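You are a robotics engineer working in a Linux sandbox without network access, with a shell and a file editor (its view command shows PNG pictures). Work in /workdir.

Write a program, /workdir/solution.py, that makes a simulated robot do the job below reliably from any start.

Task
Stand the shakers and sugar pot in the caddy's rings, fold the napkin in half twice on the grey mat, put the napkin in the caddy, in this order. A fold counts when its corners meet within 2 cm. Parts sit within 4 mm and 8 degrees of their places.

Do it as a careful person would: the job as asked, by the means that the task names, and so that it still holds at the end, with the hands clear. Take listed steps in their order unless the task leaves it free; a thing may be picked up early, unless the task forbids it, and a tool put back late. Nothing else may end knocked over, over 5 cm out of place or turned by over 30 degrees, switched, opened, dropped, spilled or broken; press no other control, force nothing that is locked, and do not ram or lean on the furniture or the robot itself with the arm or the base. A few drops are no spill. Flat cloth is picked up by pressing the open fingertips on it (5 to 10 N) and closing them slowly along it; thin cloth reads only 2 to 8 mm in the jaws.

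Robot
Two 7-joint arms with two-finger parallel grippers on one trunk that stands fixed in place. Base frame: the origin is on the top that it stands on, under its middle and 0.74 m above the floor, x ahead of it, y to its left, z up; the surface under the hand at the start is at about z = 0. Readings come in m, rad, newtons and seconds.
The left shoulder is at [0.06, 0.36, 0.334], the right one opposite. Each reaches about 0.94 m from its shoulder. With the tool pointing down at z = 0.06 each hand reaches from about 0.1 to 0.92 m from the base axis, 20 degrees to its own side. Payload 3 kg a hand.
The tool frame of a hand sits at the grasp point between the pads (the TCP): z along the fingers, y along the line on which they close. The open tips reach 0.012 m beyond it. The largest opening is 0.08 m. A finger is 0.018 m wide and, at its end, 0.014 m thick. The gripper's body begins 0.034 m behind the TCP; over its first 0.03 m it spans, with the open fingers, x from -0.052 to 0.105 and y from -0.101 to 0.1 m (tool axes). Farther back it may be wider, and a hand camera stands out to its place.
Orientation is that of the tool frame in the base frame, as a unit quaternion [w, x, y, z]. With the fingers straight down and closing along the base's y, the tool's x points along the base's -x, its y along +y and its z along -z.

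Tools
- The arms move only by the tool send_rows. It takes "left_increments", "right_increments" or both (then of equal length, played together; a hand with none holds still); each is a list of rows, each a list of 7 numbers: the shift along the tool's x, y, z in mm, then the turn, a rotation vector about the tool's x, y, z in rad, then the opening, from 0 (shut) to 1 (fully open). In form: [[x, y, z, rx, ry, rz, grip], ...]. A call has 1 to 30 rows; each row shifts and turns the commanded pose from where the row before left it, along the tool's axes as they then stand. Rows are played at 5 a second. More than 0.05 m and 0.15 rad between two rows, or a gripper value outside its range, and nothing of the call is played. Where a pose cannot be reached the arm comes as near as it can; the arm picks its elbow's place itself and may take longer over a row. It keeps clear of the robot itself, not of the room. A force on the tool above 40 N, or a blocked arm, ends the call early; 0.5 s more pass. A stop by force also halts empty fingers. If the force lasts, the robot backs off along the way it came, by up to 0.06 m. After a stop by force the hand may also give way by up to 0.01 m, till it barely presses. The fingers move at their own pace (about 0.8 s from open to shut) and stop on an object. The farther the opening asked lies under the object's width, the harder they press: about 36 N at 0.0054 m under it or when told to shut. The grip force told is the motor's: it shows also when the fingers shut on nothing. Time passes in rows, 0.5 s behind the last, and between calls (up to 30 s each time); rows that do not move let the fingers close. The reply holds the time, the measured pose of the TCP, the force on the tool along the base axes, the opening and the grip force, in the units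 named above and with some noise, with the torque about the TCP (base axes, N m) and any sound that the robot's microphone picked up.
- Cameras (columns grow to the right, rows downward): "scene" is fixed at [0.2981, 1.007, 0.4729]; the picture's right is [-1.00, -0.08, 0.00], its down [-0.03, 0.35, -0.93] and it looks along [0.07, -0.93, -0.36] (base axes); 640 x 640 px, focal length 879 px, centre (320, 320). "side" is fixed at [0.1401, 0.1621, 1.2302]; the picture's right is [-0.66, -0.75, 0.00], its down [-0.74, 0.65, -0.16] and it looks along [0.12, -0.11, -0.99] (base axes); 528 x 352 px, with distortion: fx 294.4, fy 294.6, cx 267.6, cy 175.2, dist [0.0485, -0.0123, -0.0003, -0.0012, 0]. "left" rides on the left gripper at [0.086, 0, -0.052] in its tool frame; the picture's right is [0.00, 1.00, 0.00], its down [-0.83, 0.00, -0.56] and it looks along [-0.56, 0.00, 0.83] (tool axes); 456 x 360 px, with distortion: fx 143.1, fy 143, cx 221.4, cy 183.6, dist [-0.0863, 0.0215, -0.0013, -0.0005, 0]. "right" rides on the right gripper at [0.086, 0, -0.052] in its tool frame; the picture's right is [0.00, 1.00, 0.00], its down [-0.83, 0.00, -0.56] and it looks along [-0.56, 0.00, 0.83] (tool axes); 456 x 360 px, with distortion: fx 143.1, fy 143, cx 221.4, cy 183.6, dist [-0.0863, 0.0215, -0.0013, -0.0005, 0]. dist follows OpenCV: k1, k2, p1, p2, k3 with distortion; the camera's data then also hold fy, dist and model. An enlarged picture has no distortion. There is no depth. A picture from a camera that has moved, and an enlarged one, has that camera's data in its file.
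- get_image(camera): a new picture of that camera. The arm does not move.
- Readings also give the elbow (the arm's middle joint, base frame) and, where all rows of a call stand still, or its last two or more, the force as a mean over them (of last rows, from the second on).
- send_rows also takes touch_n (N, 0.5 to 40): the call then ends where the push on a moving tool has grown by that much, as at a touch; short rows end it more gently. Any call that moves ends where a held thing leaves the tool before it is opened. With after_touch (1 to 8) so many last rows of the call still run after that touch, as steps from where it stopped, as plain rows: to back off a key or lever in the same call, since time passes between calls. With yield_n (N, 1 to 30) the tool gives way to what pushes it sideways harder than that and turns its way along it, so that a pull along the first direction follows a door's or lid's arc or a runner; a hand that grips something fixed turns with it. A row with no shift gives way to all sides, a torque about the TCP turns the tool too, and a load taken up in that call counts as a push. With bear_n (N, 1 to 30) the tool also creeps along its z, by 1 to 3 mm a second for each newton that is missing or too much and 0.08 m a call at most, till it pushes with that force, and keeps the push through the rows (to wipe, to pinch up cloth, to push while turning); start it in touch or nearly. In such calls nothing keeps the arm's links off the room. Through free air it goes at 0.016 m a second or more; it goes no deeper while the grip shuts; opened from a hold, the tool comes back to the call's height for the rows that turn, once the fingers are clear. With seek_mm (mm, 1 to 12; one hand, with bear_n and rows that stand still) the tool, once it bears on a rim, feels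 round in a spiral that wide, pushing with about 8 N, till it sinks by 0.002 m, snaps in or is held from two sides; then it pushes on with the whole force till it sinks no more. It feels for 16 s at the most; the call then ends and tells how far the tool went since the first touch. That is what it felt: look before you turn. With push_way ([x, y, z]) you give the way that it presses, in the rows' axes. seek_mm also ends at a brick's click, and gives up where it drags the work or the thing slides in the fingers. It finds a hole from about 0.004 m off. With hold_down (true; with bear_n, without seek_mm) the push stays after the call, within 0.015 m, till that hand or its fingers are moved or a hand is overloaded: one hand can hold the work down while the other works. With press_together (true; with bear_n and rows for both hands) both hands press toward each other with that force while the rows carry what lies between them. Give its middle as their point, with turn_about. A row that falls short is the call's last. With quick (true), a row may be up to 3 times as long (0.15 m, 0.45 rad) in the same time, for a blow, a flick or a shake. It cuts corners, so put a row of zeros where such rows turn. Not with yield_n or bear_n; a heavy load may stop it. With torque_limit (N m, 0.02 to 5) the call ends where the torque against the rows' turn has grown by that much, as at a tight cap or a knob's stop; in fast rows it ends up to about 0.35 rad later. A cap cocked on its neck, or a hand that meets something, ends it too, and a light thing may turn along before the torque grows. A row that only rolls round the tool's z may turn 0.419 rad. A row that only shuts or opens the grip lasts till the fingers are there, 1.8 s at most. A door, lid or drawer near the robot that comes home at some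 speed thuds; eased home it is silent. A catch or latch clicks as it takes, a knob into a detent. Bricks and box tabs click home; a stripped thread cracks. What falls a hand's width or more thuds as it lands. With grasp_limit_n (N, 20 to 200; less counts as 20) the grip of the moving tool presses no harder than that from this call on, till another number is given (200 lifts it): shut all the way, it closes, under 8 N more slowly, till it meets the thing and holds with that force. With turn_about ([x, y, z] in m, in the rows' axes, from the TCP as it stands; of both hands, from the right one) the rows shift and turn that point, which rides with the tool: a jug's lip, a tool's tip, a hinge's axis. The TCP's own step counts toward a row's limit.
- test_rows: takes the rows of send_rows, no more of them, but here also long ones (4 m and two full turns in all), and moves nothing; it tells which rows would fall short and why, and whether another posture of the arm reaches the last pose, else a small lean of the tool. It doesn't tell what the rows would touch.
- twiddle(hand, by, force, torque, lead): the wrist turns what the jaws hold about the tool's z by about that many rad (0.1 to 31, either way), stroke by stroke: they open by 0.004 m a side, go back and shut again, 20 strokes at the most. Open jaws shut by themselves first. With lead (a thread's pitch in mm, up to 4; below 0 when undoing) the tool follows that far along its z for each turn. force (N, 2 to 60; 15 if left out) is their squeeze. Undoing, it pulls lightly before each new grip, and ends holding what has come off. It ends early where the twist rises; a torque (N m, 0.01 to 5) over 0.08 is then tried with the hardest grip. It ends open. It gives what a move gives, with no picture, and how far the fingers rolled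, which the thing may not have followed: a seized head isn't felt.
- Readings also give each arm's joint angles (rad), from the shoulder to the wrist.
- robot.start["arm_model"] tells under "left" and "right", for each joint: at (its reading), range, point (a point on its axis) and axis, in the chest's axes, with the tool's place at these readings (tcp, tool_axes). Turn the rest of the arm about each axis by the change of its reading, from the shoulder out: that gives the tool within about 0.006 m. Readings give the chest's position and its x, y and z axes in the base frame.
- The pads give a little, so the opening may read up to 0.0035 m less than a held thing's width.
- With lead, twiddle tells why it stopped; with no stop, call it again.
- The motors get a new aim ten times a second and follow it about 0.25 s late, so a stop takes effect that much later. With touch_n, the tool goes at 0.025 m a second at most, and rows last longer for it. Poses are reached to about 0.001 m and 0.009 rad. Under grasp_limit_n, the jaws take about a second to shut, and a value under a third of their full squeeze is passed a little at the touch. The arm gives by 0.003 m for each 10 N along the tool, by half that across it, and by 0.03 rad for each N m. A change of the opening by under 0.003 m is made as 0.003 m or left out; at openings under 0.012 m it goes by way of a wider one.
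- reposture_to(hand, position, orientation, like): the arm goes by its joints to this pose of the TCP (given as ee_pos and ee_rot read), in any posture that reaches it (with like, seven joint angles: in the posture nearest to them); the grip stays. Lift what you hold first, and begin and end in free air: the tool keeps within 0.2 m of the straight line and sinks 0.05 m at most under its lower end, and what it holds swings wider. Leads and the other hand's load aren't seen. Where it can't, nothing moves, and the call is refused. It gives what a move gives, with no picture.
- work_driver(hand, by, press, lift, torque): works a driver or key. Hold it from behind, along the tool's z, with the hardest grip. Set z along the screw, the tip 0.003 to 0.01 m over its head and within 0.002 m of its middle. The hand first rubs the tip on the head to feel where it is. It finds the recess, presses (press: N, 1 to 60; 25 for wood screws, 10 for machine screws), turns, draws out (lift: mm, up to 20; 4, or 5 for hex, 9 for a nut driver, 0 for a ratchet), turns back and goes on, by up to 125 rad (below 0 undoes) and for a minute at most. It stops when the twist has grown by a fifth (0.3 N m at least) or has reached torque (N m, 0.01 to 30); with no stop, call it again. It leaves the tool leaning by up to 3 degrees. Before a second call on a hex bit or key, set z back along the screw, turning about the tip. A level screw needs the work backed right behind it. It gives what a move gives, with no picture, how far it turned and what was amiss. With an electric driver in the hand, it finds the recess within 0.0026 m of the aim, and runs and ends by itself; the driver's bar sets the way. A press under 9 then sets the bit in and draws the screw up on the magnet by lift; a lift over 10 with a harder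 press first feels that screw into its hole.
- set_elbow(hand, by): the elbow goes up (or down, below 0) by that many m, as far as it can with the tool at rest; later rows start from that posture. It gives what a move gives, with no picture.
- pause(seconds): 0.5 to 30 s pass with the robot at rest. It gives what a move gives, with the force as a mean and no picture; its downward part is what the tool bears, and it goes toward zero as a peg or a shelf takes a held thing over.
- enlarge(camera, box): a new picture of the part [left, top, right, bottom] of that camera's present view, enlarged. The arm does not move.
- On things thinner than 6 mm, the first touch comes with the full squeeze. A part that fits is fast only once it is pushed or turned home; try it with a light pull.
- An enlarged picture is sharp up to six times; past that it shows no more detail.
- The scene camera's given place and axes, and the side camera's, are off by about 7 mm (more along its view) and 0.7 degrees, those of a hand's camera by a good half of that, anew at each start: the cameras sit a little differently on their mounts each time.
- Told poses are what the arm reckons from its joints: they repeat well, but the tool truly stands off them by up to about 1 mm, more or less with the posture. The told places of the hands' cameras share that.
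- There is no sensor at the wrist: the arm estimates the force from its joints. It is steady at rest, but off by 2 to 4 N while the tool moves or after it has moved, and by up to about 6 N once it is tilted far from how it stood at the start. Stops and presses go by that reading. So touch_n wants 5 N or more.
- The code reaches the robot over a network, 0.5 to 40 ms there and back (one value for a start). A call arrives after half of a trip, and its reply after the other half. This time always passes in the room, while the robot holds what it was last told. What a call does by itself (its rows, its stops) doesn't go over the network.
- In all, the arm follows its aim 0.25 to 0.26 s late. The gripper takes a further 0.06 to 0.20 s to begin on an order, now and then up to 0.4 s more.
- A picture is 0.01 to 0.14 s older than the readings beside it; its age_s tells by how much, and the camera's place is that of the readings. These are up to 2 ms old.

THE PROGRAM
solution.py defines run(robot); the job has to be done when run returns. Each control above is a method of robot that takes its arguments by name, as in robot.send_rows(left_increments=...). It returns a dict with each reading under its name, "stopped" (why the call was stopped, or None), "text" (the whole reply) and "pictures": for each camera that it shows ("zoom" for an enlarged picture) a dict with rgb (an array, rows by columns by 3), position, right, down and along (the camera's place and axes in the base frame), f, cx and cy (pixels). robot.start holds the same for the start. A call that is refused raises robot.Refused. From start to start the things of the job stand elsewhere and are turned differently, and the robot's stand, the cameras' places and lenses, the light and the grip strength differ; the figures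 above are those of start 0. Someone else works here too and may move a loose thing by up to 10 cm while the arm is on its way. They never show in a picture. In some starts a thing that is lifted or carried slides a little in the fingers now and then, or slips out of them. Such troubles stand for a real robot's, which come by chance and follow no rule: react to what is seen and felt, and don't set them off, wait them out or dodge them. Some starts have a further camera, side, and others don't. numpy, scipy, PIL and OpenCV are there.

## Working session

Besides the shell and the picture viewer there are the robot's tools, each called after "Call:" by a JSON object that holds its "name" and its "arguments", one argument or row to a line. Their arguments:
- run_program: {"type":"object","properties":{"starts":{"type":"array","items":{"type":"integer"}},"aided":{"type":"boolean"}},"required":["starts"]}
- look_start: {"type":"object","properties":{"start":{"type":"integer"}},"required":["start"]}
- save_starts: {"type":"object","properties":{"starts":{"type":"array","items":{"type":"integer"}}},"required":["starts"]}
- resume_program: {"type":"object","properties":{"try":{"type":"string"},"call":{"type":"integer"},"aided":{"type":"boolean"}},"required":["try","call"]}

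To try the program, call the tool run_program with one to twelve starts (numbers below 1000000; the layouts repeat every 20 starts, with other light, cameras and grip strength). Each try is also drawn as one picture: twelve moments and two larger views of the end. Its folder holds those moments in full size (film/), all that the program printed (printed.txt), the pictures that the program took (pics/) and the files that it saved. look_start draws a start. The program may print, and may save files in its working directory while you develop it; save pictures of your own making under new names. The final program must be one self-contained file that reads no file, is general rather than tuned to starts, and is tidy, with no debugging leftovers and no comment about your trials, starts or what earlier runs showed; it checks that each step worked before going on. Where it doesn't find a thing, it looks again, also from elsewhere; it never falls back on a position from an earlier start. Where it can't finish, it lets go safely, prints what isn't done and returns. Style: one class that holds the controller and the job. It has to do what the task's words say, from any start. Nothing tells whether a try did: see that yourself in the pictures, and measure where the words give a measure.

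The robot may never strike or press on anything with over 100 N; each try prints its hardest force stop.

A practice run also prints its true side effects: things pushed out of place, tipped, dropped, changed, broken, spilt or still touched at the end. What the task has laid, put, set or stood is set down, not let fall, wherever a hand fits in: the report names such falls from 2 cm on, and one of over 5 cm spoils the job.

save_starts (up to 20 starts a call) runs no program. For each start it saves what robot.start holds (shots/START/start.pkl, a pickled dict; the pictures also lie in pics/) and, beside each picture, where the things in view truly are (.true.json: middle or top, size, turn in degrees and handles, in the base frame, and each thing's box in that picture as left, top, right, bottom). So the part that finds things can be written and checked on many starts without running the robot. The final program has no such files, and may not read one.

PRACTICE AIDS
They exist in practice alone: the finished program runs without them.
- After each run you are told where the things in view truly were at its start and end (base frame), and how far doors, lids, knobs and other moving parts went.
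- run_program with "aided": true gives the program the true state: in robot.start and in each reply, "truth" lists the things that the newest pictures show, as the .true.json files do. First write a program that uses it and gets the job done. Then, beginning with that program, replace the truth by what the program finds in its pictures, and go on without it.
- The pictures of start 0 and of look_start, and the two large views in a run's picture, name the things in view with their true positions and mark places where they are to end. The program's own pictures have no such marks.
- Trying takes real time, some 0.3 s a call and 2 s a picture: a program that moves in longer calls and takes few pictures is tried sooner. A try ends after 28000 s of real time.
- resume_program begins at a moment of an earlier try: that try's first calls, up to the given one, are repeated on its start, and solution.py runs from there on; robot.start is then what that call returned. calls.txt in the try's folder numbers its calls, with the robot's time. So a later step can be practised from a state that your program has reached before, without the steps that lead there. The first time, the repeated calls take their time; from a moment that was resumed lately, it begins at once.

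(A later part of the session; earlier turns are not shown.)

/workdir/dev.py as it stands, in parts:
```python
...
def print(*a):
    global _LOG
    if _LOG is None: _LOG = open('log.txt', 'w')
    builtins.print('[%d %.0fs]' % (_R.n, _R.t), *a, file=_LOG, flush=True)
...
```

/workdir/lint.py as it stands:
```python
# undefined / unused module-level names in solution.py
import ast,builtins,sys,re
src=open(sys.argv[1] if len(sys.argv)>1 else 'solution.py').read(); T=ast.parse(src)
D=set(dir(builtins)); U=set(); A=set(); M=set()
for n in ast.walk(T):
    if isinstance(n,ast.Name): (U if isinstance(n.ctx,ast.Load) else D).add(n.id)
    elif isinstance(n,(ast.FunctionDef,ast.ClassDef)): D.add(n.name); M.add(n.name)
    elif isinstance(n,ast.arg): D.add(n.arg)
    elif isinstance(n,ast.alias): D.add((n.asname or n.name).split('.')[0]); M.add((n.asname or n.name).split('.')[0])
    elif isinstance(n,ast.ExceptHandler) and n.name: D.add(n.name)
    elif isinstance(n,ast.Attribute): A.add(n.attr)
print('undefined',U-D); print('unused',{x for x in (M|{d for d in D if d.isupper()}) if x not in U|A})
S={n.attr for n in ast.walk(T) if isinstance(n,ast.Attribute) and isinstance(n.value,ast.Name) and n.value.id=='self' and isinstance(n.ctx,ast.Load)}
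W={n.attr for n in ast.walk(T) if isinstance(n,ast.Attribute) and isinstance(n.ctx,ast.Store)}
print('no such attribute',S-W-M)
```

```bash
cd /workdir && cp solution.py fallback_165.py && python3 - <<'E'
import numpy as np, itertools
C={260:[[0.532, 0.038, 0.01], [0.534, 0.049, 0.008], [0.527, 0.046, 0.012], [0.537, 0.046, 0.016]],
261:[[0.512, 0.056, 0.007], [0.51, 0.076, 0.006], [0.507, 0.062, 0.009], [0.517, 0.062, 0.012]],
263:[[0.529, 0.052, 0.008], [0.529, 0.071, 0.007], [0.516, 0.059, 0.01], [0.524, 0.061, 0.012]],
264:[[0.521, 0.051, 0.006], [0.52, 0.053, 0.007], [0.508, 0.051, 0.013], [0.516, 0.06, 0.017]],
265:[[0.504, 0.059, 0.007], [0.504, 0.067, 0.007], [0.499, 0.055, 0.008], [0.508, 0.064, 0.019]],
266:[[0.508, 0.052, 0.007], [0.51, 0.057, 0.007], [0.497, 0.062, 0.01], [0.506, 0.06, 0.015]],
267:[[0.495, 0.063, 0.009], [0.496, 0.07, 0.008], [0.486, 0.074, 0.012], [0.495, 0.071, 0.018]],
268:[[0.503, 0.059, 0.007], [0.502, 0.065, 0.007], [0.489, 0.064, 0.007], [0.497, 0.068, 0.01]],
269:[[0.535, 0.055, 0.006], [0.536, 0.064, 0.007], [0.516, 0.054, 0.006], [0.527, 0.058, 0.011]],
270:[[0.511, 0.055, 0.006], [0.514, 0.061, 0.007], [0.493, 0.062, 0.007], [0.501, 0.062, 0.01]],
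271:[[0.525, 0.047, 0.006], [0.521, 0.047, 0.006], [0.517, 0.048, 0.006], [0.529, 0.054, 0.012]]}
for k,c in C.items():
    c=np.array(c)*1000
    d=[np.linalg.norm(c[i]-c[j]) for i,j in itertools.combinations(range(4),2)]
    print(k, round(max(d),1), np.round(d), np.round(c[1:]-c[0]).astype(int).tolist())
E
grep -v '#D$' src/80_napkin.py | tail -95
```

```text
260 11.4 [11. 10. 11.  9.  9. 11.] [[2, 11, -2], [-5, 8, 2], [5, 8, 6]]
261 20.1 [20.  8.  9. 15. 17. 10.] [[-2, 20, -1], [-5, 6, 2], [5, 6, 5]]
263 19.0 [19. 15. 11. 18. 12.  8.] [[0, 19, -1], [-13, 7, 2], [-5, 9, 4]]
264 15.1 [ 2. 15. 15. 14. 13. 13.] [[-1, 2, 1], [-13, 0, 7], [-5, 9, 11]]
265 16.8 [ 8.  6. 14. 13. 13. 17.] [[0, 8, 0], [-5, -4, 1], [4, 5, 12]]
266 15.2 [ 5. 15. 11. 14.  9. 10.] [[2, 5, 0], [-11, 10, 3], [-2, 8, 8]]
267 14.5 [ 7. 15. 12. 11. 10. 11.] [[1, 7, -1], [-9, 11, 3], [0, 8, 9]]
268 14.9 [ 6. 15. 11. 13.  7.  9.] [[-1, 6, 0], [-14, 5, 0], [-6, 9, 3]]
269 22.4 [ 9. 19. 10. 22. 12. 13.] [[1, 9, 1], [-19, -1, 0], [-8, 3, 5]]
270 21.0 [ 7. 19. 13. 21. 13.  9.] [[3, 6, 1], [-18, 7, 1], [-10, 7, 4]]
271 14.7 [ 4.  8. 10.  4. 12. 15.] [[-4, 0, 0], [-8, 1, 0], [4, 7, 6]]
        return reach < TRAY_HALF + 0.003 and area_of(outline) > max(0.14 * NAPKIN ** 2, 0.75 * box[3] * box[4])

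    def in_tray_frame(self, points):
        return turned(points - self.caddy[:2], -self.caddy[2])

    def see_corners(self, near):
        """Look closely at the stack of corners in the tray. Returns its tips and top corner in the tray's frame."""
        inward, corner = direction(self.caddy[2] + np.pi / 4), in_frame(self.caddy, near)
        self.travel("right", at(corner + 0.086 * inward, 0.105), pointing_down(heading(inward)), FULL_OPENING, 0.105)
        view = self.look("right", corner + 0.02 * inward, 0.055, 0.02)
        outline = self.cloth_in(view, CADDY_FLOOR + 0.003)
        if outline is None:
            raise RuntimeError("the napkin isn't where it was")
        tips = stack_tips(self.in_tray_frame(outline))
        return tips, top_corner(view, self.caddy, tips.min(0))

    def nudge(self, place, shift):
        """Press the shut fingertips on the napkin at a place in the tray, and draw its upper layers along."""
        place = np.maximum(place, NUDGE_BOUNDS - np.minimum(shift, 0))
        grip = Grip(in_frame(self.caddy, place), unit(turned(shift, self.caddy[2])), None,
                    pointing_down(self.caddy[2] + np.pi), 0.0, 0.0, 0.0)
        pressed, far = CADDY_FLOOR + 0.0012, length(shift)
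        self.travel("right", *waypoint(grip, 0.0, 0.05), height=0.105)
        self.bend_wrist("right")
        self.carry({"right": grip}, [(0.0, pressed + z) for z in (0.03, 0.02, 0.012, 0.006, 0.002, 0.0, 0.0)]
                   + [(part * far, pressed) for part in (0.25, 0.5, 0.75, 1.0, 1.0, 1.0)]
                   + [(far, pressed + z) for z in (0.003, 0.01, 0.03, 0.07)], 0.02)

    def square_up(self, outline):
        """Draw the upper corners back onto the lower ones, if the way over the tray's wall has shifted them."""
        tips, draws = stack_tips(self.in_tray_frame(outline)), 0
        for left in range(NUDGES, -1, -1):
            tips, top = self.see_corners(tips.min(0))
            self.spread = pdist(np.vstack([tips, tips[0] if top is None else top])).max()
            if top is None or not left:
                return
            nearest, rightmost = tips[tips.argmin(0)]
            fan = nearest - rightmost
            miss = tips.min(0) + TOP_INSET - [0.0, min(0.8 * max(0.0, fan[1] - 0.01), 0.012)] - top
            fanned = fan[0] < -0.013 and length(fan) > MEETING and length(rightmost - top) > 0.005
            if fanned and draws < 2 and left > 1 and miss[1] > -0.008:
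                draws += 1
                self.nudge(tips.min(0) + [0.1, 0.035], np.array([0.012, 0.0]))
            elif length(miss) > 0.006:
                self.nudge(top + (0.024 if miss[1] < -0.005 else 0.045), miss * min(1.0, 0.025 / length(miss)))
            else:
                return

    def release_cloth(self):
        """After a trouble: bring down what is still held of the napkin, let it go and take the hands away."""
        holding, self.held = [hand for hand in HANDS if self.holds_cloth(hand) and hand in self.held], []
        if holding:
            self.attempt(self.move, {hand: [(at(self.position(hand), 0.04),)] for hand in holding}, touch_n=12)
            self.attempt(self.set_opening, dict.fromkeys(holding, 0.03))
        low = [hand for hand in HANDS if self.position(hand)[2] < CLEAR_HEIGHT - 0.01]
        if low:
            self.attempt(self.lift_hands, low)
        self.park_both()

    def fold_and_carry(self):
        """Look at the napkin and take the next step with it, until it lies in the tray. Returns its outline there."""
        for _ in range(ROUNDS):
            try:
                outline = self.see_napkin()
                if self.folds == 2 and np.abs(self.in_tray_frame(outline.mean(0))).max() < TRAY_HALF:
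                    return outline
                while self.folds and not is_folded(outline, self.folds):
                    self.folds -= 1
                (self.fold_once, self.fold_again, self.put_in_caddy)[self.folds](outline)
            except (RuntimeError, self.robot.Refused) as trouble:
                print(f"Trouble: {trouble}")
                self.release_cloth()
        raise RuntimeError("the napkin isn't folded and in the caddy")

    def serve_napkin(self):
        outline = self.fold_and_carry()
        if self.in_caddy(outline):
            if not self.attempt(self.square_up, outline):
                self.release_cloth()
            outline = self.see_napkin()
        if not self.in_caddy(outline):
            raise RuntimeError("the napkin doesn't lie folded within the caddy's walls")
        if self.spread > MEETING:
            raise RuntimeError(f"the napkin is in the caddy, but its corners seem {self.spread * 100:.1f} cm apart")

    # ------------------------------------------------------------ the job

    def do(self):
        try:
            self.find_workplace()
            self.stand_things()
            self.serve_napkin()
        except (RuntimeError, self.robot.Refused) as trouble:
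            print(f"Not done: {trouble}")
        self.park_both()
```

View /workdir/runs/165_start262/film.png

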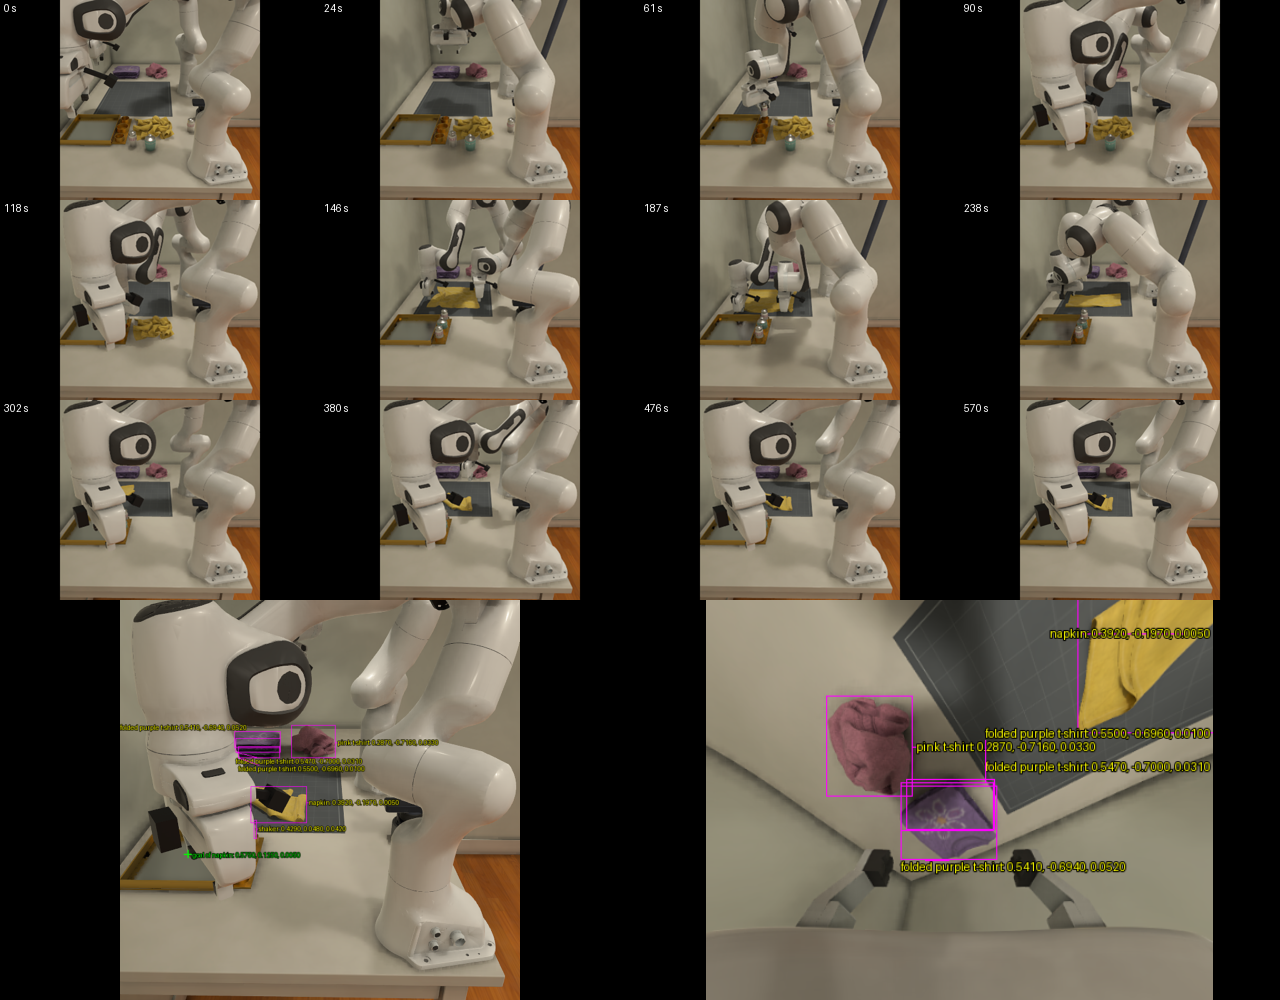

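```bash
cd /workdir && cp src_163/05_const.py src/05_const.py && cp runs/163_start247/solution.py solution.py && cmp solution.py fallback_163.py && python3 -c "import ast;ast.parse(open('solution.py').read());print('ok')" && python3 lint.py && grep -c "#D\|truth\|open(" solution.py; grep -n "^class \|^def run" solution.py
```

```text
ok
undefined set()
unused {'run', '__init__'}
no such attribute set()
0
709:class CaddyJob:
1667:def run(robot):
```

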